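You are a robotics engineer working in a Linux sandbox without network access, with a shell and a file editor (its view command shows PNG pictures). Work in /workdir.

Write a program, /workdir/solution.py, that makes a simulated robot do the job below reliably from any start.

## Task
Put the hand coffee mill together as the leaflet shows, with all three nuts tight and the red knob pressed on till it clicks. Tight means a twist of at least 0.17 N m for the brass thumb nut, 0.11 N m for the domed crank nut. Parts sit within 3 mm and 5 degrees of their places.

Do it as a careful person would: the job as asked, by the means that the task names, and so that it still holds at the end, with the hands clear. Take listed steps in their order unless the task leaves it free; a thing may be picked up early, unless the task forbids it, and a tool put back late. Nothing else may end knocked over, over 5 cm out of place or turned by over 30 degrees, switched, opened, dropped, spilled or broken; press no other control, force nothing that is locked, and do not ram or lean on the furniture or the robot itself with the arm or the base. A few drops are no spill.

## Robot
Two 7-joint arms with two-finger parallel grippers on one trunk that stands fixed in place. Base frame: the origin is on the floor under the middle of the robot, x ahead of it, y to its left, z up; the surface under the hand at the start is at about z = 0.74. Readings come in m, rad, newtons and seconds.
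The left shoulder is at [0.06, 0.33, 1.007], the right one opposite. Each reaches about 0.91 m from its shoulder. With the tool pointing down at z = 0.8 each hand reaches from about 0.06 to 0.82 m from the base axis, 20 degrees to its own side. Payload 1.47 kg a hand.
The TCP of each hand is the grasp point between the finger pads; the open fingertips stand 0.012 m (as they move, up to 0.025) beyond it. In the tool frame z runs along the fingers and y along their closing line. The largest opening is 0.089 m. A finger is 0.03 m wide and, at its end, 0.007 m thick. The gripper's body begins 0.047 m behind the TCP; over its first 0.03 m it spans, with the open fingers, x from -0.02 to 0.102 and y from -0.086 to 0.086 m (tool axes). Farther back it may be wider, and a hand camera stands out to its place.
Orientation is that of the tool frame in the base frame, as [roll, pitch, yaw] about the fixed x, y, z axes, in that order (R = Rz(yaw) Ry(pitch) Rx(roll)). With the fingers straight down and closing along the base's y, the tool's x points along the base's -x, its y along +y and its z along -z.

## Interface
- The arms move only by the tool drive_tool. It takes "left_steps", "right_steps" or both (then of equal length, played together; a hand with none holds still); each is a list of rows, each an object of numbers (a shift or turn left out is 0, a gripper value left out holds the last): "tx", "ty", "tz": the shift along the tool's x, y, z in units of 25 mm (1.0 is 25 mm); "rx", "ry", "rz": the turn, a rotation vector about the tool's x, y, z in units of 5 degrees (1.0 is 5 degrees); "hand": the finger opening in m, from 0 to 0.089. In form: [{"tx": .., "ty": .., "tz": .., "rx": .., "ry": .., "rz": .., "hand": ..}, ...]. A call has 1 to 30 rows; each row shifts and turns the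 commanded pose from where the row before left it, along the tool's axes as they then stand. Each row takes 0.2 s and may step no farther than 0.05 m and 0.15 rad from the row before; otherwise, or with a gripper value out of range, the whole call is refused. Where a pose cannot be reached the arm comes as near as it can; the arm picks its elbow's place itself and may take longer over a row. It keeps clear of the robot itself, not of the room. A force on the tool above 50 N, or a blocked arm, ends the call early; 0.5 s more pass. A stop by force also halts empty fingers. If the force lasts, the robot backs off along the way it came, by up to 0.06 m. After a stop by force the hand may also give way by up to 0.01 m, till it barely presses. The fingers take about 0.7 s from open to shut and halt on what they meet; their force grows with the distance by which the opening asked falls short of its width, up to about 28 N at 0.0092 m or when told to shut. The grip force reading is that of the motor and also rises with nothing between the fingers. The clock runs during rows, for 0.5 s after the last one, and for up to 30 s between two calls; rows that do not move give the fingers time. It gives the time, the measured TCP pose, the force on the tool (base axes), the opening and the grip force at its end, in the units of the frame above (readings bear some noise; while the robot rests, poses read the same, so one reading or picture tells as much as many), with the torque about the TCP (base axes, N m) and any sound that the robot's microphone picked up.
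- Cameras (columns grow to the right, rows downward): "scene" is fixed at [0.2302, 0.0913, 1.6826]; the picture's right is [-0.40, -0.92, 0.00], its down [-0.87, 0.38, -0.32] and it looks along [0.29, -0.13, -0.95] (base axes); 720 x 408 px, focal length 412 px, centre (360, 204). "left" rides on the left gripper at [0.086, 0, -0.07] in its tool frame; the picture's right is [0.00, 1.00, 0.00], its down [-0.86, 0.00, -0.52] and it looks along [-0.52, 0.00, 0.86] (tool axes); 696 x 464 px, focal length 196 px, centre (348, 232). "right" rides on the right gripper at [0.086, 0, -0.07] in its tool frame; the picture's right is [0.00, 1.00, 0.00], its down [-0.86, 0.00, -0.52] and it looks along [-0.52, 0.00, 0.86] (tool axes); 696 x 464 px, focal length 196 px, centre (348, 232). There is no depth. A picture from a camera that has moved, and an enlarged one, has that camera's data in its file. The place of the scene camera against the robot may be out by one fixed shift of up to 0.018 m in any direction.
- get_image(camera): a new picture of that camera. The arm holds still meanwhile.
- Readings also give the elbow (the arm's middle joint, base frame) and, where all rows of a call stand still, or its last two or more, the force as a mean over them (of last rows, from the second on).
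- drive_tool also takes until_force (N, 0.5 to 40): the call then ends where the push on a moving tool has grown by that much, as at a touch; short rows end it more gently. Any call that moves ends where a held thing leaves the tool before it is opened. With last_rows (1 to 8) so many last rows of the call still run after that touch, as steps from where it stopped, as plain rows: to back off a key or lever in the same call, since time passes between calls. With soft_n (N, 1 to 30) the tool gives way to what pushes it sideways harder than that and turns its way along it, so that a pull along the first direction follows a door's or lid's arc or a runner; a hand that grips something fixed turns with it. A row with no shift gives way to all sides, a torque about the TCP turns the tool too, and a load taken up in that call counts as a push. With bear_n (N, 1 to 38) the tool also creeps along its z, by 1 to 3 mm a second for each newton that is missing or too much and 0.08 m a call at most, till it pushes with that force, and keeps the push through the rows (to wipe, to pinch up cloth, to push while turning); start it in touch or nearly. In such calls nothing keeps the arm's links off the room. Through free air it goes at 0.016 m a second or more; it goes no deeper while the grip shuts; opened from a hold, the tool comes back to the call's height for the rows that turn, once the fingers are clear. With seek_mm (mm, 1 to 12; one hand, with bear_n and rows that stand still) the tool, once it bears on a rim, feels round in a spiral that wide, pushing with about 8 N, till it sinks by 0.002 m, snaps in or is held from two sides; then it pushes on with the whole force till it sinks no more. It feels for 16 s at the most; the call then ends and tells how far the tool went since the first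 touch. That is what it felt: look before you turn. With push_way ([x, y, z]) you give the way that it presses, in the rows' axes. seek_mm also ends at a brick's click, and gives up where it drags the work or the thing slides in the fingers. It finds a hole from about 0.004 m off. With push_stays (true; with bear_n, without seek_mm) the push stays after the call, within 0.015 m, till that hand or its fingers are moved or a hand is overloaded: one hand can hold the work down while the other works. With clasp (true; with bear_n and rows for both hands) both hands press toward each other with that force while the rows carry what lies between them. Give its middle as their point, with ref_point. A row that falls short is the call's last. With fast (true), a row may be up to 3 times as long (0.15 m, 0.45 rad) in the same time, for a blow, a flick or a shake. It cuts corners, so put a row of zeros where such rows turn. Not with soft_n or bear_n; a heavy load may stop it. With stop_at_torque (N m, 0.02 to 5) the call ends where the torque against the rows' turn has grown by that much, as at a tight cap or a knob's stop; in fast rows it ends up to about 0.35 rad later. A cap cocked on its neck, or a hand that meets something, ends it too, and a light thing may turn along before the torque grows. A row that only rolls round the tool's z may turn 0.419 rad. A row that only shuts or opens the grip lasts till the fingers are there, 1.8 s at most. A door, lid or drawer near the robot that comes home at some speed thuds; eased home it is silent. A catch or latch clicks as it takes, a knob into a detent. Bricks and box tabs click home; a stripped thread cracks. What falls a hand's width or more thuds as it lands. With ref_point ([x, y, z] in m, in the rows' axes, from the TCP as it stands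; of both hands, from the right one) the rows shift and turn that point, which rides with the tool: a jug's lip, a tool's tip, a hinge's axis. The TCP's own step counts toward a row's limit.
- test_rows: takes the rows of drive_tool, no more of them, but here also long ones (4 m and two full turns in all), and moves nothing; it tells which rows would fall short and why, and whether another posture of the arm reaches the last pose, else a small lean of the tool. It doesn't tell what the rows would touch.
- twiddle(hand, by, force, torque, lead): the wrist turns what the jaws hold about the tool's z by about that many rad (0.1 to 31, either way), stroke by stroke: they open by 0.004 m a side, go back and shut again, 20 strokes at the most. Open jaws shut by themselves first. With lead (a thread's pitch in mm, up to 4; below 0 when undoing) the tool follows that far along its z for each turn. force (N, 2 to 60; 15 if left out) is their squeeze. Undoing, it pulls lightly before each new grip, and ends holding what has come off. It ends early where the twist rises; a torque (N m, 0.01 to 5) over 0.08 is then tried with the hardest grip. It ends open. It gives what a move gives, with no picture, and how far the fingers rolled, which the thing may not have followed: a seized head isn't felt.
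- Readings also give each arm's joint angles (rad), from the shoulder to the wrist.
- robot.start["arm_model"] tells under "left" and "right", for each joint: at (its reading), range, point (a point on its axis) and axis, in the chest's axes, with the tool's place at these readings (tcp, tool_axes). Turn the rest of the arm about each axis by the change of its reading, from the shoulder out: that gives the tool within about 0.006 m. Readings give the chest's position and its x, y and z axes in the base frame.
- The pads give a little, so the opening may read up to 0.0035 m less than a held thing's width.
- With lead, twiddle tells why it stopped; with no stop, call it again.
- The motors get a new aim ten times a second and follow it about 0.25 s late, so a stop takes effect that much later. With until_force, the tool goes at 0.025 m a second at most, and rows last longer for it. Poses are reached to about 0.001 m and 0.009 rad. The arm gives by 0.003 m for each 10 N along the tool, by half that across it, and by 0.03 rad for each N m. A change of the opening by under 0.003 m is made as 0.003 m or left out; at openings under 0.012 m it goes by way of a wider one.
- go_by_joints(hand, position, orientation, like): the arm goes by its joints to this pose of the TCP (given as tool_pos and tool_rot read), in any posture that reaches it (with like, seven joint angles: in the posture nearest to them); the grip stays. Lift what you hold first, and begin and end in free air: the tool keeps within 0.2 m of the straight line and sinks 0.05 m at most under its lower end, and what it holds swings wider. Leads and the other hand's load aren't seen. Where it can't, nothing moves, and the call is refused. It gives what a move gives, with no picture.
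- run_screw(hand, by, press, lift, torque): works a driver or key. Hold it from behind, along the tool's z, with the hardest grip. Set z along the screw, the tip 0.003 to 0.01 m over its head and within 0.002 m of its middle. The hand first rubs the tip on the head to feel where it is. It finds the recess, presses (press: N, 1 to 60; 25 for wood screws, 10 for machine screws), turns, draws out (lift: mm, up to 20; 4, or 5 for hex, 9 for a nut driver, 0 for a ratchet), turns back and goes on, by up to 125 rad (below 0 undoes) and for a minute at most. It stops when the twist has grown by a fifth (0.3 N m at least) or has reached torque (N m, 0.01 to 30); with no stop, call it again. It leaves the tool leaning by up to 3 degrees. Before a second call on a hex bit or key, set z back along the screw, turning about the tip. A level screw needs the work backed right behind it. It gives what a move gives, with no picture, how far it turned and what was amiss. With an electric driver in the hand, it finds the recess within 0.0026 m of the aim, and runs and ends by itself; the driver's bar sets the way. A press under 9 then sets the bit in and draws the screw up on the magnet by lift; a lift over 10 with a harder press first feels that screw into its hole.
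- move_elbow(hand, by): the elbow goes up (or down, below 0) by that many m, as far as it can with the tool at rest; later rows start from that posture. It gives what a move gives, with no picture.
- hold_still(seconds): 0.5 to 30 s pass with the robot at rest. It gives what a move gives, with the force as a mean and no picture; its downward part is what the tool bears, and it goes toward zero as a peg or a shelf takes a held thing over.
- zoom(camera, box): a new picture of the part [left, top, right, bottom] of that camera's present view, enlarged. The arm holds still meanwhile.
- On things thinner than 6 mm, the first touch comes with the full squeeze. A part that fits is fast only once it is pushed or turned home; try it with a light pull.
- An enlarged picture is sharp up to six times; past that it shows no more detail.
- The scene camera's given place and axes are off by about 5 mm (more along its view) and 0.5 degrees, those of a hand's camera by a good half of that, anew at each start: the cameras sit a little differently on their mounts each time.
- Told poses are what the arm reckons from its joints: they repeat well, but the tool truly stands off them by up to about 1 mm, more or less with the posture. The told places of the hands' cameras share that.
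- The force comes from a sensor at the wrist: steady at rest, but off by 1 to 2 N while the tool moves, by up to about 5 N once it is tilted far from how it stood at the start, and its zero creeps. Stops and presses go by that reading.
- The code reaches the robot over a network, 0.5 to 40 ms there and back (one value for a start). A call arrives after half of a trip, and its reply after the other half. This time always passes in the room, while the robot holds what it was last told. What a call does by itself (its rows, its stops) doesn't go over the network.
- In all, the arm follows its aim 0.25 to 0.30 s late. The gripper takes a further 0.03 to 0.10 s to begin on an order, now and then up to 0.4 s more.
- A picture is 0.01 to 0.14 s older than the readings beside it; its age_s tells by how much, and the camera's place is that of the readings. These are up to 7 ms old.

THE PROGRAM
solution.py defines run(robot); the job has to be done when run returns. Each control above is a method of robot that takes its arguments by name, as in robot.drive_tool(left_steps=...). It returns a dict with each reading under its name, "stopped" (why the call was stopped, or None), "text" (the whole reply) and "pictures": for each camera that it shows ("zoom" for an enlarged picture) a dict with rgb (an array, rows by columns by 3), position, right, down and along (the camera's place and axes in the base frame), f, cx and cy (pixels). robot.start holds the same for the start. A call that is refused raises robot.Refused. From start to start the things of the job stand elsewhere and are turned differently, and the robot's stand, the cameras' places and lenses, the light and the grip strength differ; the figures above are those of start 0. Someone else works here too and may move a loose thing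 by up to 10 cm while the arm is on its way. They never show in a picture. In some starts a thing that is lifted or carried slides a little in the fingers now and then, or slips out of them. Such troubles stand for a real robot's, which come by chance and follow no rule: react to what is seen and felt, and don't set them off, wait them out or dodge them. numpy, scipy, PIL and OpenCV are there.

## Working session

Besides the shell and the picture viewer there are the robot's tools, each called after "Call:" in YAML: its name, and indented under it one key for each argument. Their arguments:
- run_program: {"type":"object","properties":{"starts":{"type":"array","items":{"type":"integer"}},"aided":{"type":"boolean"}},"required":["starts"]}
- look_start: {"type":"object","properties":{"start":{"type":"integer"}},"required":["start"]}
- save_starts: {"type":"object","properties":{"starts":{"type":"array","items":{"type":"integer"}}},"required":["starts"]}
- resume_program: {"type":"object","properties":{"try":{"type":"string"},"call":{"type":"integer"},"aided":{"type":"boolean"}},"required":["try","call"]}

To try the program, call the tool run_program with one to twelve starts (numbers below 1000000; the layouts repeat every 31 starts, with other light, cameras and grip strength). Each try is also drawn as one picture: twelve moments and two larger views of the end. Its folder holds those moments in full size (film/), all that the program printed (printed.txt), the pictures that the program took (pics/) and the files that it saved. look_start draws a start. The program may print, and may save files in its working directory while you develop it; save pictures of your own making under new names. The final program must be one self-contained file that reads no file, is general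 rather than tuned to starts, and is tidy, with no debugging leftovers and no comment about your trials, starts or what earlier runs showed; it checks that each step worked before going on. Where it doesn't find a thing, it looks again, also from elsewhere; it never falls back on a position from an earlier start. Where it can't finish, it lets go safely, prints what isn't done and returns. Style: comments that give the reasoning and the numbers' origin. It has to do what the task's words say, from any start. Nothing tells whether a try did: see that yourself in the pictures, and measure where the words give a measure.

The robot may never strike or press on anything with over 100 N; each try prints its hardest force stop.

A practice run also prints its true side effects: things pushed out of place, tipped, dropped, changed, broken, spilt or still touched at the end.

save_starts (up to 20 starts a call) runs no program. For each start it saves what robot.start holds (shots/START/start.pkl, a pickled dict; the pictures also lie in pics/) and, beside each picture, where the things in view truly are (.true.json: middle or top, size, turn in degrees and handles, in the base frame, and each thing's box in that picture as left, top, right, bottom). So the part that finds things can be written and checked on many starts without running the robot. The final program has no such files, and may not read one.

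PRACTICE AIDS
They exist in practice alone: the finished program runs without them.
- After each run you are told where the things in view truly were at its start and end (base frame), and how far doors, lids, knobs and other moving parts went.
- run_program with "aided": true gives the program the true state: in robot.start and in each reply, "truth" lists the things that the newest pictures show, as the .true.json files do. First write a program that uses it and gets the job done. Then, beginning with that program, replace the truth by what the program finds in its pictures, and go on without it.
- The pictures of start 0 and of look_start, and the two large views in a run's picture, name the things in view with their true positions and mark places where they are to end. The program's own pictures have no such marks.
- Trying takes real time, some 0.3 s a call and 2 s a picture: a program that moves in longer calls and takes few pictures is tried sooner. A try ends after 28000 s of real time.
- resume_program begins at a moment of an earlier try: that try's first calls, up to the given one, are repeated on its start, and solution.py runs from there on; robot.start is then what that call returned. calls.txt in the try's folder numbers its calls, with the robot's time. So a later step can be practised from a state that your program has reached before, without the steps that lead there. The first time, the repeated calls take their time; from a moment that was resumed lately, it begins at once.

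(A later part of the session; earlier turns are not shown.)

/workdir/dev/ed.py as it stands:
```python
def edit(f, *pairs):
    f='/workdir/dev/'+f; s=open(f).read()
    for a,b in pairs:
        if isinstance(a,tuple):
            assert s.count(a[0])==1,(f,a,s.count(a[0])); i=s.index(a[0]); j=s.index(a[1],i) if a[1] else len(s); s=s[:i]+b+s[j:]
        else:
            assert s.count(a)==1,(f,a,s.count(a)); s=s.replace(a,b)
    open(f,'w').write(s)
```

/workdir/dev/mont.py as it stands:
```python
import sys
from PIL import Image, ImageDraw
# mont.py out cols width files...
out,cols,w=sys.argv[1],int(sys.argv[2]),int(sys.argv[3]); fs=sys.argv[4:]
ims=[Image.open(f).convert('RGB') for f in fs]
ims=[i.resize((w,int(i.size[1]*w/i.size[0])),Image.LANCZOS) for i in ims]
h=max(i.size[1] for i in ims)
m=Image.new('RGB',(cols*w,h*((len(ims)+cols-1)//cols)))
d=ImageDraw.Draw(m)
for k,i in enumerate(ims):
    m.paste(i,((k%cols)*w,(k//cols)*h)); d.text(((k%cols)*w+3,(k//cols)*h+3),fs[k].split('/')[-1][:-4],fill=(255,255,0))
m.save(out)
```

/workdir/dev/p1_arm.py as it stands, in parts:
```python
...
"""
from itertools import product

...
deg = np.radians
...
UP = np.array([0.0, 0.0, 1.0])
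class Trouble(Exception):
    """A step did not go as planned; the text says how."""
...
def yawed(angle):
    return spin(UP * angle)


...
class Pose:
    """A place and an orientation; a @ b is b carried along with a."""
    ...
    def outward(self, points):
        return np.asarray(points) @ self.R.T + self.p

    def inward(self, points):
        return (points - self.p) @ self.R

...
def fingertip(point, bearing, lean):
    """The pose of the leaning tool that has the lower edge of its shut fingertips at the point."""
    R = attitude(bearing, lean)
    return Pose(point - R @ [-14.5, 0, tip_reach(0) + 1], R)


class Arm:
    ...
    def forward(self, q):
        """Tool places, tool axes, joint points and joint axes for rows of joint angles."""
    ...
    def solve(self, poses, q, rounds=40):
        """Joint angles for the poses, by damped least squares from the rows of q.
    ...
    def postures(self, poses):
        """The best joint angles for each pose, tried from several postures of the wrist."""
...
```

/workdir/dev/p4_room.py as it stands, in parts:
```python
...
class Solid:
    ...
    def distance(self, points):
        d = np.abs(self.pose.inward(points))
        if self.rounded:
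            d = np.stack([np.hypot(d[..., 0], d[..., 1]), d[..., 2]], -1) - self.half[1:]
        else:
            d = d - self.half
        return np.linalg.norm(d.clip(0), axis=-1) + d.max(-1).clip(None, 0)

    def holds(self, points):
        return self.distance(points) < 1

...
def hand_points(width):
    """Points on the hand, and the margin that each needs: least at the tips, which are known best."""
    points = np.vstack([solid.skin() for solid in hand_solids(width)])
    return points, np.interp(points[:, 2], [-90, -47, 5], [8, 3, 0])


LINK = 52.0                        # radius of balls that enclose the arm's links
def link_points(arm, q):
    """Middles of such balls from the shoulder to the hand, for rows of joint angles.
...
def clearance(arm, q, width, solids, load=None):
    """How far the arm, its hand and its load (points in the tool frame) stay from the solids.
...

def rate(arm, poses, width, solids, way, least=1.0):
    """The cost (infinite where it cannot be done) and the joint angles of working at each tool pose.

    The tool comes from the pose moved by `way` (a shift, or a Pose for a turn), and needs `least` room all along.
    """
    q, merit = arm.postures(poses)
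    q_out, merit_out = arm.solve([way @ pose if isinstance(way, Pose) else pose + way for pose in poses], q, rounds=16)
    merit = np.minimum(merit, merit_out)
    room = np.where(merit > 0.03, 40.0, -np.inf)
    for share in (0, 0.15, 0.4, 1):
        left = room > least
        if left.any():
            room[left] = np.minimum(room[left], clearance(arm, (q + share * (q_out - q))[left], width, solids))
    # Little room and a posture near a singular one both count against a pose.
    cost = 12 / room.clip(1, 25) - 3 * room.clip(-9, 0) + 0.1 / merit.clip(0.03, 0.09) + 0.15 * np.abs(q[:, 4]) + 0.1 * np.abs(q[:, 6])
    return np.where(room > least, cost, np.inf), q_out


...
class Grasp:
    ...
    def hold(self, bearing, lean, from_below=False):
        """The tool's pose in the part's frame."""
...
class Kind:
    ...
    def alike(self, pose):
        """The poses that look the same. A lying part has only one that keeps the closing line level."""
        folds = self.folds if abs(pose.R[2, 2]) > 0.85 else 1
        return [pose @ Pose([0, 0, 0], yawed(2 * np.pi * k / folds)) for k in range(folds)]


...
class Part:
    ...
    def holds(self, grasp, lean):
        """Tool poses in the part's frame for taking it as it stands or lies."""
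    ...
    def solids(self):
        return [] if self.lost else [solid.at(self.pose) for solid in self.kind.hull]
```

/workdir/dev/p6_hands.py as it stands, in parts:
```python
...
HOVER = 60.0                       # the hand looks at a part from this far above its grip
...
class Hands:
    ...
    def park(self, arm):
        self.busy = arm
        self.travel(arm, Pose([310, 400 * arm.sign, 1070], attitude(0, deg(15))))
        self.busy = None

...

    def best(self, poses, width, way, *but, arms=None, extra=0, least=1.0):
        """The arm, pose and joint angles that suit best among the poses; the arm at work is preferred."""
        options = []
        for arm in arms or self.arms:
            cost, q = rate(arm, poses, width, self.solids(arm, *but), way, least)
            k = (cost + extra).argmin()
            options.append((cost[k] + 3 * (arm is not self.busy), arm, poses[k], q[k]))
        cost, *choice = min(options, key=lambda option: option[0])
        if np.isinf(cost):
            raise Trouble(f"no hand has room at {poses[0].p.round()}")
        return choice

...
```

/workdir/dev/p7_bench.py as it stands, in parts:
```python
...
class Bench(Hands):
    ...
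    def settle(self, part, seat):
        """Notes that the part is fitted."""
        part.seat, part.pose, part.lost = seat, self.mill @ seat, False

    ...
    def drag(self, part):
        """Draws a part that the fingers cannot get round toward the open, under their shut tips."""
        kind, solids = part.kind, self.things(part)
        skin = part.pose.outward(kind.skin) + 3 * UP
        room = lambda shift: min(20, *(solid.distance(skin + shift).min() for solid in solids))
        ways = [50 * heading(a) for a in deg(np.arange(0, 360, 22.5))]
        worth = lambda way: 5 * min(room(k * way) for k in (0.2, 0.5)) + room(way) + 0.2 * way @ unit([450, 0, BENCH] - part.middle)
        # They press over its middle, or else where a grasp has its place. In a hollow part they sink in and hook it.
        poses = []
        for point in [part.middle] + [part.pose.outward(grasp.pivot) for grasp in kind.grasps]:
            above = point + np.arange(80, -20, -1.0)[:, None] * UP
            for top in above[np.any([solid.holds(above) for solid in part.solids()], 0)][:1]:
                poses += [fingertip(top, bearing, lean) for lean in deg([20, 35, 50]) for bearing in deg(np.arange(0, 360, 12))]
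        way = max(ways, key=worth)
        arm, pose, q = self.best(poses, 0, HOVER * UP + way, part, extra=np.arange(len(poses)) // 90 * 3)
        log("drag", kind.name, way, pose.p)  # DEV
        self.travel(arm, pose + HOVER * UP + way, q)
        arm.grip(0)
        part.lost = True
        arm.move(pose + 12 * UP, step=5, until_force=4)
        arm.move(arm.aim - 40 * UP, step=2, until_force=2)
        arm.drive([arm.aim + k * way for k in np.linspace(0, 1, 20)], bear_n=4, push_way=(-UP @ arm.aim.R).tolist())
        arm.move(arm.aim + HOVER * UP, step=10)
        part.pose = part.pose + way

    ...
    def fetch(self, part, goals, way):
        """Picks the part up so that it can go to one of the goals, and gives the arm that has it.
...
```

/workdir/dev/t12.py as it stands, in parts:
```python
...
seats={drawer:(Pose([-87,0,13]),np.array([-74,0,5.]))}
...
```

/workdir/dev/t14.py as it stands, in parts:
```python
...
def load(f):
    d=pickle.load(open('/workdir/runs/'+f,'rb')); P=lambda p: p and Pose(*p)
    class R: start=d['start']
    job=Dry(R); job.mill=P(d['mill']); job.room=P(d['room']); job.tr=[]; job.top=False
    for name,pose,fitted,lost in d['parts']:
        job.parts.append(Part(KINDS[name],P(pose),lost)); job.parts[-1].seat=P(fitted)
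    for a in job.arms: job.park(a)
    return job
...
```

```bash
cd /workdir; ls runs/053_start16/ov/*.jpg | sed -n '74,90p'; python3 dev/mont.py /tmp/m1.png 2 800 runs/053_start16/film/00_0s.png runs/053_start16/film/11_750s.png runs/053_start16/ov/085_insp.jpg runs/053_start16/ov/088_wide.jpg; sed -n 361,384p runs/053_start16/log.txt | cut -c1-220
```

```text
runs/053_start16/ov/074_nut.jpg
runs/053_start16/ov/075_nut.jpg
runs/053_start16/ov/076_nut.jpg
runs/053_start16/ov/077_nut.jpg
runs/053_start16/ov/078_nut.jpg
runs/053_start16/ov/079_nut.jpg
runs/053_start16/ov/080_look.jpg
runs/053_start16/ov/081_look.jpg
runs/053_start16/ov/082_wide.jpg
runs/053_start16/ov/083_mill.jpg
runs/053_start16/ov/084_search.jpg
runs/053_start16/ov/085_insp.jpg
runs/053_start16/ov/086_insp.jpg
runs/053_start16/ov/087_insp.jpg
runs/053_start16/ov/088_wide.jpg
runs/053_start16/ov/089_mill.jpg
runs/053_start16/ov/090_wide.jpg
== put the bush on call 328 clock 596.0 real 1391 cpu 95
plan bush 11.5 ('right', 24, 30, -22)
   #329 t601.6 r go_by 0  p[ 802.  -202.3  840.7] F[1.5, 0.7, 0.9] M[-0.08, 0.24, -0.09] w34.0
   #330 t602.4 r drive 1  p[ 802.1 -202.3  840.7] F[1.5, 0.8, 0.9] M[-0.09, 0.23, -0.1] w34.0
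look bush [ 807.93 -204.45  740.  ] [ 0.23 -0.1  -0.  ] -0.0 sup 0.90 colour 0.89 [0.9 0.9 0.9]
   #332 t603.4 r drive 1  p[ 802.4 -201.8  830.2] F[1.9, 0.9, 0.7] M[-0.1, 0.27, -0.11] w34.0
   #333 t606.0 r drive 10 {'until_force': 6} p[ 802.4 -202.   780.4] F[1.5, 0.9, 0.6] M[-0.1, 0.21, -0.1] w34.0
look bush [ 803.64 -207.22  740.  ] [-4.29 -2.77 -0.  ] -0.0 sup 0.40 colour 0.35 [0.4  0.44]
TROUBLE put the bush on the bush is not between the fingers 
   #335 t607.1 r drive 1  p[ 802.4 -202.1  780.4] F[1.4, 1.0, 0.4] M[-0.11, 0.19, -0.1] w40.0
   #336 t610.1 r drive 12 {'until_force': 10} p[ 802.7 -202.   840.1] F[1.3, 0.7, 0.4] M[-0.08, 0.18, -0.09] w40.0
   #337 t612.2 r go_by 0  p[ 520.3  -34.9 1046.8] F[1.3, 0.7, 0.1] M[-0.1, 0.15, -0.05] w40.0
mill? [666.55  62.79 740.  ] -0.8 match 0.50 sup 0.46
   #340 t617.9 r go_by 0  p[ 669.5 -203.2  966.9] F[1.5, 0.9, 0.4] M[-0.12, 0.2, -0.07] w40.0
   #341 t619.8 r drive 1  p[ 670.3 -204.6  966.8] F[1.2, 0.8, 0.6] M[-0.11, 0.18, -0.07] w88.8
search bush 0.81 [ 901. -221.  751.] 0.47 [ 900. -222.  751.] 0.46 [ 900. -221.  752.] 0.40 [ 906. -222.  751.]
   #343 t623.4 r go_by 0  p[ 861.1 -221.6  944.3] F[1.3, 0.8, 0.2] M[-0.11, 0.16, -0.07] w88.8
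   #345 t626.1 r go_by 0  p[ 779.4 -362.7  944.2] F[0.9, 1.0, 0.6] M[-0.15, 0.14, -0.03] w88.8
   #347 t628.5 r go_by 0  p[ 763.7 -361.9  993. ] F[0.9, 1.1, 0.2] M[-0.15, 0.11, -0.04] w88.8
   #348 t631.9 r go_by 0  p[ 680.5 -217.4  974.5] F[1.2, 1.2, 0.7] M[-0.15, 0.18, -0.11] w88.8
   #349 t632.9 r go_by 0  p[ 712.  -211.3  864.1] F[1.1, 1.4, -0.2] M[-0.18, 0.12, -0.12] w88.8
identify 2:66/0.47 2:64/0.47 2:60/0.46 2:58/0.45
inspect bush [ 900.77 -222.49  751.5 ] tilt 0 sup 0.47 colour 0.99
== put the bush on call 350 clock 632.9 real 1494 cpu 121
```

View /tmp/m1.png

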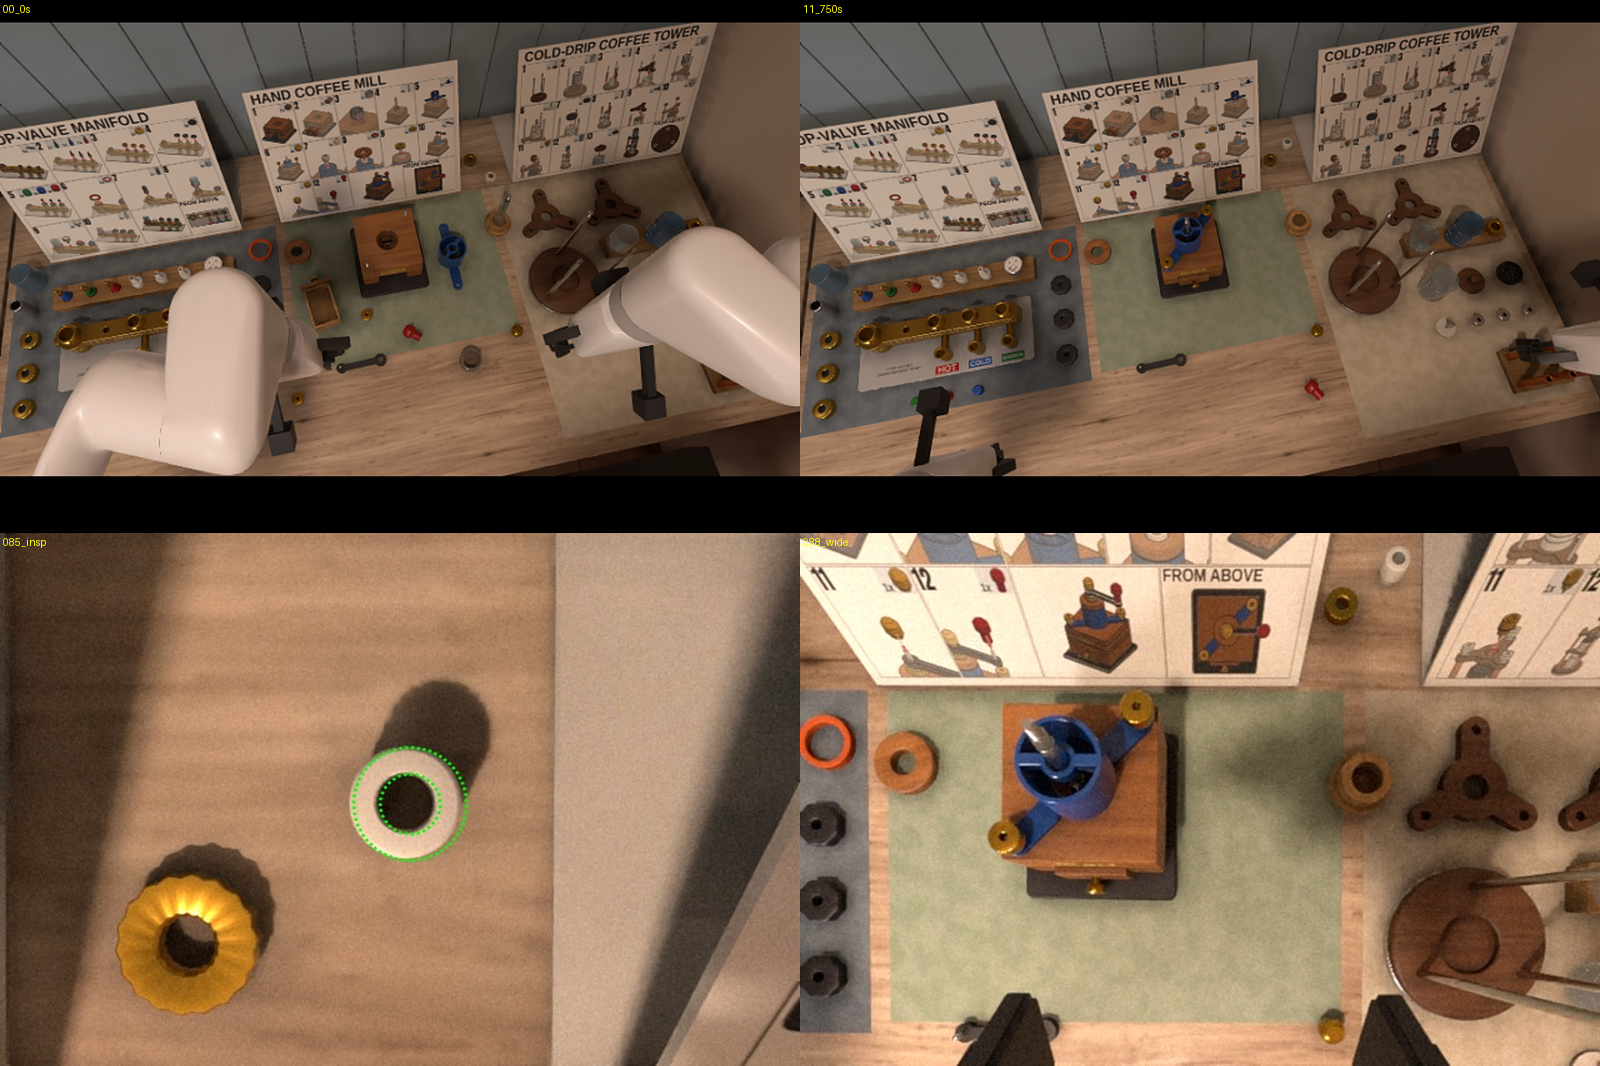

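```bash
cd /workdir; grep -n "def hand_blocks" -A16 dev/p2_vision.py; cat > dev/t22.py <<'EOF'
from t14 import *
job=load('053_start16/state_350.pkl')
arm=job.arms[1]
sol=job.solids(arm,job.part(collar),job.part(bush))
for k in (collar,bush):
    part=job.part(k); g=k.grasps[0]
    for lean in deg([30,42,52,60]):
      for b in deg(np.arange(-30,61,7.5)):
        pose=Pose(part.pose.p,yawed(b))@g.hold(0,lean)
        q,m=arm.postures([pose])
        if m[0]<=0: continue
        pts,mar=hand_points(g.opening); H=pose.outward(pts); L=link_points(arm,q)[0]
        out=[]
        for i,s in enumerate(sol):
            d=s.distance(H)-mar; dl=(s.distance(L)-LINK)
            if d.min()<6: out.append('s%d hand %.0f(+%.0f) at %s'%(i,d.min(),mar[d.argmin()],pts[d.argmin()].round()))
            if dl.min()<6: out.append('s%d link%d %.0f'%(i,dl.argmin(),dl.min()))
        print(k.name,round(np.degrees(lean)),round(np.degrees(b)),'m%.3f'%m[0],out)
EOF
cd dev; python3 t22.py | cut -c1-200
```

```text
5:def hand_blocks(width):
6-    """The hand as boxes (low corner, high corner) in the tool frame, fingers first."""
7-    h, tip = width / 2, tip_reach(width)
8-    finger = [((-15.5, h, tip - 18), (15.5, h + 7, tip + 1)),
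9-              ((-15.5, h, tip - 38), (15.5, h + 12, tip - 18)),
10-              ((-19, h, -48), (19, h + 14, tip - 38))]
11-    # The outer link runs slantwise from the finger's root to an elbow beside the body.
12-    ys, zs = np.linspace(h + 12, 50 + 0.42 * width, 5), np.r_[np.linspace(tip - 38, -37 - 0.3 * width, 5)[:-1], -80]
13-    finger += [((-14, ys[k] - 10, zs[k + 1]), (14, ys[k + 1], zs[k])) for k in range(4)]
14-    mirrored = [((a[0], -b[1], a[2]), (b[0], -a[1], b[2])) for a, b in finger]
15-    body = [((-31, -53, -90), (31, 53, -47)), ((-38, -50, -150), (38, 50, -90)),
16-            ((-72, -28, -128), (-38, 28, -78))]
17-    return np.array(finger + mirrored + body, float)
18-
19-
20-class View:
21-    """A picture of a hand camera, with the place of the hand as it was taken."""
collar 30 -15 m0.029 ['s2 hand -22(+3) at [  5. -67. -41.]']
collar 30 -7 m0.042 ['s2 hand -20(+3) at [ 14. -67. -41.]']
collar 30 0 m0.049 ['s2 hand -13(+3) at [ 14. -67. -41.]']
collar 30 7 m0.052 ['s2 hand -8(+2) at [ 14. -59. -32.]', 's5 link22 4']
collar 30 15 m0.052 ['s1 hand 6(+5) at [-14.  67. -60.]', 's2 hand -5(+2) at [ 14. -59. -32.]', 's5 link22 -6']
collar 30 22 m0.048 ['s1 hand -0(+6) at [-14.  67. -70.]', 's2 hand -2(+2) at [ 14. -59. -32.]', 's5 link22 -11']
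collar 30 30 m0.041 ['s1 hand -5(+7) at [-14.  67. -80.]', 's2 hand -4(+3) at [103. -25. -47.]', 's5 link22 -14']
collar 30 38 m0.028 ['s1 hand -9(+7) at [-14.  67. -80.]', 's2 hand -8(+3) at [103. -25. -47.]', 's5 link21 -21']
collar 42 -30 m0.040 ['s2 hand -30(+3) at [-14. -67. -41.]']
collar 42 -22 m0.057 ['s2 hand -26(+3) at [  5. -67. -41.]']
collar 42 -15 m0.067 ['s2 hand -20(+3) at [ 14. -67. -41.]']
collar 42 -7 m0.078 ['s2 hand -14(+2) at [ -5. -59. -32.]', 's6 link14 4']
collar 42 0 m0.087 ['s2 hand -10(+2) at [ 14. -59. -32.]', 's6 link14 -5']
collar 42 7 m0.090 ['s2 hand -6(+2) at [ 14. -59. -32.]', 's5 link22 -2', 's6 link14 -14']
collar 42 15 m0.089 ['s1 hand 4(+3) at [-14.  67. -51.]', 's2 hand 0(+2) at [ 14. -59. -32.]', 's5 link22 -23', 's6 link14 -14']
collar 42 22 m0.087 ['s1 hand -3(+5) at [-14.  67. -60.]', 's5 link22 -40', 's6 link14 -5']
collar 42 30 m0.077 ['s1 hand -7(+6) at [-14.  67. -70.]', 's5 link22 -40', 's6 link14 1']
collar 42 38 m0.067 ['s1 hand -13(+6) at [-14.  67. -70.]', 's5 link22 -38']
collar 42 45 m0.057 ['s1 hand -20(+7) at [-14.  67. -80.]', 's2 hand 6(+3) at [103. -25. -47.]', 's5 link22 -37']
collar 42 53 m0.038 ['s1 hand -21(+7) at [-31.  53. -81.]', 's5 link21 -40']
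collar 52 -30 m0.057 ['s2 hand -31(+3) at [ -5. -67. -41.]']
collar 52 -22 m0.066 ['s2 hand -23(+3) at [ 14. -67. -41.]']
collar 52 -15 m0.088 ['s2 hand -18(+2) at [ -5. -59. -32.]']
collar 52 -7 m0.088 ['s2 hand -13(+2) at [ 14. -59. -32.]']
collar 52 0 m0.078 ['s2 hand -7(+2) at [ 14. -59. -32.]', 's6 link21 -1']
collar 52 7 m0.078 ['s2 hand -0(+2) at [ 14. -59. -32.]', 's5 link23 -4', 's6 link14 -31']
collar 52 15 m0.077 ['s1 hand 3(+3) at [-14.  67. -51.]', 's2 hand 6(+2) at [ 14. -59. -32.]', 's5 link23 -33', 's6 link14 -32']
collar 52 22 m0.078 ['s1 hand -4(+5) at [ -5.  67. -60.]', 's5 link22 -51', 's6 link16 -3', 's7 link13 -16']
collar 52 30 m0.085 ['s1 hand -10(+5) at [-14.  67. -60.]', 's5 link22 -47', 's6 link14 4', 's7 link13 -19']
collar 52 38 m0.087 ['s1 hand -18(+6) at [-14.  67. -70.]', 's5 link22 -47', 's7 link13 -30']
collar 52 45 m0.065 ['s1 hand -22(+7) at [-14.  67. -80.]', 's5 link22 -52', 's7 link13 2']
collar 52 53 m0.056 ['s1 hand -28(+7) at [-14.  67. -80.]', 's5 link21 -47', 's12 link29 -11']
collar 60 -30 m0.063 ['s2 hand -31(+3) at [-14. -67. -41.]']
collar 60 -22 m0.070 ['s2 hand -24(+2) at [-14. -59. -32.]']
collar 60 -15 m0.099 ['s2 hand -19(+2) at [-14. -59. -32.]', 's40 hand 5(+8) at [ -72.   28. -111.]']
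collar 60 -7 m0.050 ['s2 hand -11(+2) at [-14. -59. -32.]', 's40 hand -3(+8) at [ -72.   28. -103.]', 's41 hand -9(+8) at [ -72.   28. -120.]']
collar 60 0 m0.045 ['s2 hand -4(+2) at [-14. -59. -32.]', 's40 hand -3(+8) at [ -72.   19. -103.]', 's41 hand -9(+8) at [ -72.   28. -120.]']
collar 60 7 m0.079 ['s2 hand 2(+2) at [-14. -59. -32.]', 's5 link24 -18', 's6 link14 -35', 's40 hand -2(+8) at [ -72.    0. -103.]', 's41 hand -9(+8) at [ -72.    0. -120.]']
collar 60 15 m0.079 ['s1 hand 1(+3) at [-14.  67. -51.]', 's4 link24 5', 's5 link23 -30', 's6 link14 -36', 's40 hand -3(+8) at [ -72.  -28. -103.]', 's41 hand -9(+8) at [ -72.  -19. -120.]']
collar 60 22 m0.043 ['s1 hand -5(+5) at [-14.  67. -60.]', 's4 link19 3', 's5 link18 -44', 's7 link13 -35', 's12 link24 4', 's40 hand -3(+8) at [ -72.  -28. -103.]', 's41 hand -8(+8) at [ -72.  -28. -
collar 60 30 m0.053 ['s1 hand -13(+5) at [-14.  67. -60.]', 's5 link18 -44', 's7 link13 -38', 's9 hand 5(+8) at [ -72.   28. -120.]', 's12 link13 -22']
collar 60 38 m0.097 ['s1 hand -19(+6) at [-14.  67. -70.]', 's5 link17 -53', 's7 link13 -40', 's9 hand 4(+8) at [ -72.   19. -120.]', 's12 link14 -7']
collar 60 45 m0.070 ['s1 hand -25(+6) at [-14.  67. -70.]', 's5 link22 -46', 's9 hand 5(+8) at [ -72.    0. -120.]', 's12 link29 -9']
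collar 60 53 m0.062 ['s1 hand -33(+7) at [-14.  67. -80.]', 's5 link21 -43', 's7 link13 2', 's9 hand 4(+8) at [ -72.  -28. -120.]', 's12 link29 -29']
collar 60 60 m0.037 ['s1 hand -38(+8) at [-31.  53. -90.]', 's5 link16 -29', 's7 link13 -20', 's9 hand 6(+8) at [ -72.  -28. -120.]', 's12 link29 -46']
bush 42 -22 m0.031 ['s1 hand -10(+3) at [ 14.  64. -39.]', 's2 hand 6(+7) at [-14. -64. -80.]', 's6 link13 -9']
bush 42 -15 m0.048 ['s1 hand -15(+3) at [ 14.  64. -39.]', 's5 link21 -5', 's6 link13 -3']
bush 42 -7 m0.058 ['s1 hand -22(+3) at [ 14.  64. -39.]', 's5 link22 -14', 's6 link14 -6']
bush 42 0 m0.065 ['s1 hand -29(+3) at [ 14.  64. -39.]', 's5 link22 -22', 's6 link14 -10']
bush 42 7 m0.067 ['s1 hand -33(+3) at [  5.  64. -39.]', 's5 link21 -36', 's6 link14 -3']
bush 42 15 m0.065 ['s1 hand -37(+3) at [ -5.  64. -39.]', 's5 link21 -50']
bush 42 22 m0.058 ['s1 hand -42(+3) at [-14.  64. -39.]', 's5 link21 -48']
bush 42 30 m0.047 ['s1 hand -47(+3) at [-14.  64. -47.]', 's5 link21 -45']
bush 42 38 m0.030 ['s1 hand -50(+4) at [-14.  64. -55.]', 's5 link21 -43', 's7 link13 4']
bush 52 -30 m0.037 ['s1 hand 0(+3) at [ 14.  64. -39.]', 's2 hand -5(+8) at [-31. -53. -90.]', 's6 link13 -9']
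bush 52 -22 m0.053 ['s1 hand -5(+2) at [ 14.  55. -30.]', 's2 hand 2(+7) at [-14. -64. -80.]', 's6 link13 -5']
bush 52 -15 m0.068 ['s1 hand -11(+2) at [ 14.  55. -30.]', 's6 link14 -12']
bush 52 -7 m0.078 ['s1 hand -16(+3) at [ 14.  64. -39.]', 's5 link23 -2', 's6 link13 -16']
bush 52 0 m0.081 ['s1 hand -23(+3) at [ 14.  64. -39.]', 's5 link22 -27', 's6 link13 -31']
bush 52 7 m0.079 ['s1 hand -31(+3) at [ 14.  64. -39.]', 's5 link22 -46', 's6 link13 -21']
bush 52 15 m0.081 ['s1 hand -37(+3) at [  5.  64. -39.]', 's5 link22 -53', 's6 link14 3', 's7 link13 -10']
bush 52 22 m0.079 ['s1 hand -44(+3) at [-14.  64. -39.]', 's5 link17 -50', 's7 link13 -35']
bush 52 30 m0.067 ['s1 hand -47(+3) at [ -5.  64. -47.]', 's5 link16 -44', 's7 link13 -21', 's12 link29 5']
bush 52 38 m0.053 ['s1 hand -52(+3) at [-14.  64. -47.]', 's5 link16 -39', 's7 link13 -3', 's12 link29 -17']
bush 52 45 m0.035 ['s1 hand -58(+4) at [-14.  64. -55.]', 's5 link16 -32', 's7 link13 -11', 's12 link29 -33']
bush 60 -30 m0.048 ['s1 hand 3(+3) at [ 14.  64. -39.]', 's2 hand -8(+7) at [-14. -64. -80.]', 's6 link13 -10']
bush 60 -22 m0.058 ['s1 hand -3(+3) at [-14.  64. -39.]', 's2 hand -1(+7) at [-14. -64. -80.]', 's6 link14 -7']
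bush 60 -15 m0.082 ['s1 hand -9(+2) at [ 14.  55. -30.]', 's6 link14 0']
bush 60 -7 m0.053 ['s1 hand -15(+2) at [ 14.  55. -30.]', 's6 link14 4']
bush 60 0 m0.051 ['s1 hand -21(+3) at [-14.  64. -39.]', 's5 link23 -1', 's6 link13 -32']
bush 60 7 m0.073 ['s1 hand -28(+3) at [-14.  64. -39.]', 's5 link22 -48', 's6 link13 -31']
bush 60 15 m0.050 ['s1 hand -37(+3) at [-14.  64. -39.]', 's5 link17 -56', 's7 link13 -38', 's12 link24 -8']
bush 60 22 m0.055 ['s1 hand -45(+3) at [-14.  64. -39.]', 's5 link17 -41', 's7 link13 -34', 's12 link14 -22']
bush 60 30 m0.080 ['s1 hand -48(+3) at [-14.  64. -39.]', 's5 link17 -38', 's7 link13 -25', 's12 link14 -25']
bush 60 38 m0.057 ['s1 hand -54(+3) at [-14.  64. -47.]', 's5 link21 -44', 's7 link13 1', 's12 link29 -35']
bush 60 45 m0.047 ['s1 hand -61(+4) at [-14.  64. -55.]', 's5 link16 -28', 's7 link13 -13', 's12 link29 -58']
```

```bash
cd /workdir; cat > dev/t23.py <<'EOF'
from t14 import *
import t12
job=load('053_start16/state_328.pkl')
for k in (bush,cover,collar):
    p=job.part(k); job.tr=[]
    try:
        arm=job.fetch(p,k.alike(job.mill@seats[k][0]),seats[k][1]); r='ok'; arm.load=None; job.settle(p,seats[k][0]); job.park(arm)
    except Trouble as e: r='FAIL '+str(e)
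    print(k.name,job.tr,r)
job=load('053_start16/state_350.pkl')
arm=job.arms[1]
for k in (collar,bush):
    part=job.part(k); sol=job.solids(arm,part)
    top=part.pose.outward(k.top*UP)
    for lean in deg([20,35,43,50,58,65,75]):
        B=np.arange(-40,41,4)
        poses=[fingertip(top,deg(b),lean) for b in B]
        q,m=arm.postures(poses)
        room=clearance(arm,q,0,sol); room[m<=0.03]=-99
        print(k.name,round(np.degrees(lean)),room.round().astype(int))
EOF
cd dev; python3 t23.py | cut -c1-200
```

```text
bush ['pick:bush24'] ok
cover ['pick:cove60'] ok
collar ['drag'] FAIL no hand has room at [ 873. -173.  779.]
collar 20 [-99 -99 -99 -99 -99 -99 -99 -99 -99 -99 -99 -99 -99 -99 -99 -99 -99 -99 -99 -99 -99]
collar 35 [-99 -99 -99 -99 -99 -13 -10  -9  -7  -6  -5  -4  -4  -7 -14 -16 -18 -20 -22 -23 -23]
collar 43 [-99 -99 -20 -17 -15 -12 -10  -8  -7  -5  -2  -7 -12 -15 -26 -34 -42 -40 -38 -37 -37]
collar 50 [-99 -23 -21 -18 -15 -13 -11  -9  -6  -6 -11 -20 -30 -33 -28 -37 -38 -49 -52 -57 -55]
collar 58 [-99 -25 -22 -17 -16 -14 -12 -10  -7  -4  -1 -28 -40 -45 -36 -47 -47 -50 -46 -49 -27]
collar 65 [-99 -27 -23 -19 -17 -15 -13 -10 -11 -15 -14 -15 -39 -53 -53 -45 -57 -11 -19 -27 -35]
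collar 75 [-99 -33 -27 -25 -25 -25 -25 -25 -25 -25 -39 -36 -49 -54 -53 -52 -54 -43 -50 -49 -49]
bush 20 [-99 -99 -99 -99 -99 -99 -99 -99 -99 -99 -99 -99 -99 -99 -99 -99 -99 -99 -99 -99 -99]
bush 35 [-99 -99 -99 -99 -99 -99 -99 -99 -99 -99 -99 -99 -99 -99 -99 -99 -99 -99 -99 -99 -99]
bush 43 [-99 -99 -99 -99 -99  -8 -10 -13 -16 -18 -22 -30 -34 -42 -43 -42 -40 -38 -39 -42 -99]
bush 50 [-99 -99 -99  -1   0  -3  -6 -12 -16 -20 -22 -39 -44 -47 -41 -43 -46 -43 -42 -43 -48]
bush 58 [-99 -99  -7  -1   0   0  -3  -7  -9 -13 -32 -39 -51 -43 -57 -54 -54 -43 -40 -45 -50]
bush 65 [-99 -16 -10  -4  -4   2  -7  -5 -99 -99 -36 -54 -50 -42 -44 -99 -46 -44 -46 -48 -53]
bush 75 [-99 -19 -14 -12 -12 -12 -14 -13 -17 -27 -44 -52 -47 -41 -48 -40 -41 -52 -51 -52 -63]
```

```bash
cd /workdir; cp -r dev/old/v052 /tmp/v052_copy 2>/dev/null; mkdir -p dev/old/v053; cp dev/p[1-8]_*.py dev/old/v053/; cat > /tmp/e1.py <<'EOF'
from ed import edit
edit('p4_room.py',
('''def rate(arm, poses, width, solids, way, least=1.0):
    """The cost (infinite where it cannot be done) and the joint angles of working at each tool pose.

    The tool comes from the pose moved by `way` (a shift, or a Pose for a turn), and needs `least` room all along.
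    """
    q, merit = arm.postures(poses)
    q_out, merit_out = arm.solve([way @ pose if isinstance(way, Pose) else pose + way for pose in poses], q, rounds=16)
    merit = np.minimum(merit, merit_out)
    room = np.where(merit > 0.03, 40.0, -np.inf)
    for share in (0, 0.15, 0.4, 1):
        left = room > least
        if left.any():
            room[left] = np.minimum(room[left], clearance(arm, (q + share * (q_out - q))[left], width, solids))
''','''def rate(arm, poses, width, solids, *ways, least=1.0):
    """The cost (infinite where it cannot be done) and the joint angles of working at each tool pose.

    The tool goes between the pose and that pose moved by each of the `ways` (a shift, or a Pose for a turn),
    and needs `least` room all along. The joint angles are those at the end of the last way, where it comes from.
    """
    q, merit = arm.postures(poses)
    room = np.full(len(poses), 40.0)
    for way in ways:
        q_out, merit_out = arm.solve([way @ pose if isinstance(way, Pose) else pose + way for pose in poses], q, rounds=16)
        merit = np.minimum(merit, merit_out)
        for share in (0, 0.15, 0.4, 1):
            room[merit <= 0.03] = -np.inf
            left = room > least
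            if left.any():
                room[left] = np.minimum(room[left], clearance(arm, (q + share * (q_out - q))[left], width, solids))
'''))
edit('p6_hands.py',
('''    def best(self, poses, width, way, *but, arms=None, extra=0, least=1.0):
        """The arm, pose and joint angles that suit best among the poses; the arm at work is preferred."""
''','''    def best(self, poses, width, way, *but, arms=None, extra=0, least=1.0, also=()):
        """The arm, pose and joint angles that suit best among the poses; the arm at work is preferred.

        The tool comes in along `way`, and may `also` have other ways to go from there.
        """
'''),
('rate(arm, poses, width, self.solids(arm, *but), way, least)','rate(arm, poses, width, self.solids(arm, *but), *also, way, least=least)'))
edit('p7_bench.py',
('''        # They press over its middle, or else where a grasp has its place. In a hollow part they sink in and hook it.
        poses = []
        for point in [part.middle] + [part.pose.outward(grasp.pivot) for grasp in kind.grasps]:
            above = point + np.arange(80, -20, -1.0)[:, None] * UP
            for top in above[np.any([solid.holds(above) for solid in part.solids()], 0)][:1]:
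                poses += [fingertip(top, bearing, lean) for lean in deg([20, 35, 50]) for bearing in deg(np.arange(0, 360, 12))]
        way = max(ways, key=worth)
        arm, pose, q = self.best(poses, 0, HOVER * UP + way, part, extra=np.arange(len(poses)) // 90 * 3)
''','''        # They press over its middle, or else where a grasp has its place. In a hollow part they sink in and hook it.
        # Their edge is 14 mm long, so it may lie 7 mm to a side and still cover that point.
        poses, extra = [], []
        for rank, point in enumerate([part.middle] + [part.pose.outward(grasp.pivot) for grasp in kind.grasps]):
            above = point + np.arange(80, -20, -1.0)[:, None] * UP
            if rank == 0 or np.linalg.norm((point - part.middle)[:2]) > 3:
                for top, lean, bearing, aside in product(above[np.any([solid.holds(above) for solid in part.solids()], 0)][:1],
                                                         deg([20, 35, 43, 50, 58]), deg(np.arange(-120, 121, 8)), (0, -7, 7)):
                    poses.append(fingertip(top, bearing, lean) @ Pose([0, aside, 0]))
                    extra.append(3 * rank + 2 * bool(aside) + 5 * max(lean - deg(35), 0))
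        for way in sorted(ways, key=worth, reverse=True)[:4]:
            with suppress(Trouble):
                arm, pose, q = self.best(poses, 0, HOVER * UP + way, part, extra=extra, also=[way])
                break
        else:
            raise Trouble(f"no hand has room to draw the {kind.name} out")
'''))
edit('p1_arm.py',('from itertools import product','from contextlib import suppress\nfrom itertools import product'))
EOF
PYTHONPATH=/workdir/dev python3 /tmp/e1.py; cat > dev/t23.py <<'EOF'
from t14 import *
import t12, off
off.log=lambda *a: print('   ',*a) if a[0]=='drag' else None
for f in ('328','350'):
  job=load('053_start16/state_%s.pkl'%f)
  for k in (bush,cover,collar):
    p=job.part(k); job.tr=[]; t0=time.time()
    try:
        arm=job.fetch(p,k.alike(job.mill@seats[k][0]),seats[k][1]); r='ok'; arm.load=None; job.settle(p,seats[k][0]); job.park(arm)
    except Trouble as e: r='FAIL '+str(e)
    print(k.name,job.tr,r,'%.0fs'%(time.time()-t0))
EOF
cd dev; python3 t23.py | cut -c1-200
```

```text
bush ['pick:bush24'] ok 2s
cover ['pick:cove60'] ok 2s
collar ['drag'] FAIL no hand has room to draw the collar out 18s
    drag bush [-50.   0.   0.] [ 889.51 -211.98  789.17]
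bush ['drag', 'pick:bush24'] ok 13s
cover ['pick:cove60'] ok 1s
collar ['drag'] FAIL no hand has room to draw the collar out 21s
```

```bash
cd /workdir; cat > dev/t22.py <<'EOF'
from t14 import *
job=load('053_start16/state_328.pkl')
job.part(bush).lost=True
arm=job.arms[1]; part=job.part(collar); sol=job.solids(arm,part)
print(job.room.p,np.degrees(job.room.yaw),job.room.inward(part.pose.p))
top=part.pose.outward(10*UP)
def why(q):
    p,R,_,_=arm.forward(q); pts,mar=hand_points(0); H=pts@R[0].T+p[0]; L=link_points(arm,q)[0]; out=[]
    for i,s in enumerate(sol):
        d=s.distance(H)-mar; dl=(s.distance(L)-LINK)
        if d.min()<3: out.append('s%d hand %.0f(+%.0f)@%s'%(i,d.min(),mar[d.argmin()],pts[d.argmin()].round().astype(int).tolist()))
        if dl.min()<3: out.append('s%d link%d %.0f'%(i,dl.argmin(),dl.min()))
    return out
for lean in (30,35,40):
  for b in (-8,-4,0,4,8):
    for a in (-7,7):
      pose=fingertip(top,deg(b),deg(lean))@Pose([0,a,0])
      if pose.p[1]>fingertip(top,deg(b),deg(lean)).p[1]: continue
      q,m=arm.postures([pose])
      if m[0]==0: continue
      q2,m2=arm.solve([pose+[-50,0,0]],q)
      print(lean,b,a,'m%.3f'%m[0],why(q),'->',why(q2))
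q=arm.postures([fingertip(top,0,deg(35))])[0]; print(q); print(job.room.inward(link_points(arm,q)[0]).round())
EOF
cd dev; python3 t22.py | cut -c1-200
```

```text
[669.55  65.62 740.  ] 0.063992717564696 [ 198.37 -239.19   -0.  ]
30 -8 7 m0.038 ['s2 hand -2(+4)@[4, -53, -56]'] -> []
30 -4 7 m0.041 ['s2 hand -0(+5)@[31, -53, -64]'] -> []
30 0 7 m0.043 ['s2 hand 0(+5)@[31, -53, -64]'] -> ['s5 link23 -2']
30 4 7 m0.045 ['s2 hand 1(+4)@[31, -53, -56]'] -> ['s5 link23 -6']
30 8 7 m0.045 ['s2 hand 2(+4)@[31, -53, -56]', 's5 link22 2'] -> ['s5 link23 -10']
35 -8 7 m0.060 ['s2 hand -2(+3)@[-4, -53, -47]'] -> ['s5 link23 3']
35 -4 7 m0.063 ['s2 hand 0(+4)@[22, -53, -56]'] -> ['s5 link23 -6']
35 0 7 m0.065 ['s2 hand 1(+4)@[31, -53, -56]'] -> ['s5 link23 -12', 's6 link16 1']
35 4 7 m0.067 ['s2 hand 3(+4)@[31, -53, -56]', 's5 link22 0'] -> ['s5 link23 -15', 's6 link16 -1']
35 8 7 m0.067 ['s5 link22 -4'] -> ['s5 link23 -16', 's6 link21 -1']
40 -8 7 m0.073 ['s2 hand -1(+3)@[4, -53, -47]'] -> ['s5 link23 -0', 's6 link17 -3']
40 -4 7 m0.078 ['s2 hand 1(+3)@[13, -53, -47]', 's6 link14 3'] -> ['s5 link23 -10', 's6 link16 -7']
40 0 7 m0.081 ['s2 hand 2(+3)@[31, -53, -47]', 's6 link14 -0'] -> ['s5 link23 -11', 's6 link16 -11']
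40 4 7 m0.082 ['s5 link22 -3', 's6 link14 -4'] -> ['s5 link24 -17', 's6 link16 -14']
40 8 7 m0.083 ['s5 link22 -10', 's6 link14 -5'] -> ['s5 link24 -20', 's6 link21 -17']
[[ 0.25  1.19 -0.09  0.97 -0.15  0.39  0.37]]
[[-610. -395.  267.]
 [-544. -378.  294.]
 [-478. -361.  321.]
 [-412. -344.  348.]
 [-346. -327.  375.]
 [-326. -327.  326.]
 [-303. -321.  334.]
 [-280. -316.  341.]
 [-257. -310.  348.]
 [-234. -304.  356.]
 [-234. -304.  356.]
 [-207. -300.  338.]
 [-181. -295.  320.]
 [-154. -291.  302.]
 [-127. -286.  284.]
 [-127. -286.  284.]
 [ -99. -273.  261.]
 [ -71. -259.  238.]
 [ -43. -245.  215.]
 [ -15. -231.  192.]
 [-127. -286.  284.]
 [ -94. -290.  265.]
 [ -60. -294.  246.]
 [ -27. -298.  227.]
 [   7. -302.  208.]
 [  -4. -266.  200.]
 [   9. -259.  213.]
 [  22. -253.  225.]
 [  35. -246.  237.]
 [  48. -239.  250.]
 [  48. -239.  250.]
 [  60. -239.  233.]
 [  72. -239.  216.]
 [  84. -239.  199.]
 [  95. -239.  182.]]
```

```bash
cd /workdir; cat > /tmp/e1.py <<'EOF'
from ed import edit
edit('p7_bench.py',
('''        # Their edge is 14 mm long, so it may lie 7 mm to a side and still cover that point.
''','''        # Their edge is 14 mm long, so 11 mm to a side it still bears on the smallest part's foot.
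'''),
('deg([20, 35, 43, 50, 58]), deg(np.arange(-120, 121, 8)), (0, -7, 7)):','deg([20, 30, 40, 50, 58]), deg(np.arange(-120, 121, 8)), (0, -11, 11)):'))
EOF
PYTHONPATH=/workdir/dev python3 /tmp/e1.py; cd dev; python3 t23.py | cut -c1-200
```

```text
bush ['pick:bush24'] ok 2s
cover ['pick:cove60'] ok 1s
    drag collar [-50.   0.   0.] [ 866.59 -184.23  779.11]
collar ['drag', 'pick:coll32'] ok 11s
    drag bush [-50.   0.   0.] [ 890.62 -208.13  789.17]
bush ['drag', 'pick:bush24'] ok 14s
cover ['pick:cove60'] ok 2s
    drag collar [-50.   0.   0.] [ 866.59 -184.23  779.11]
collar ['drag', 'pick:coll32'] ok 13s
```

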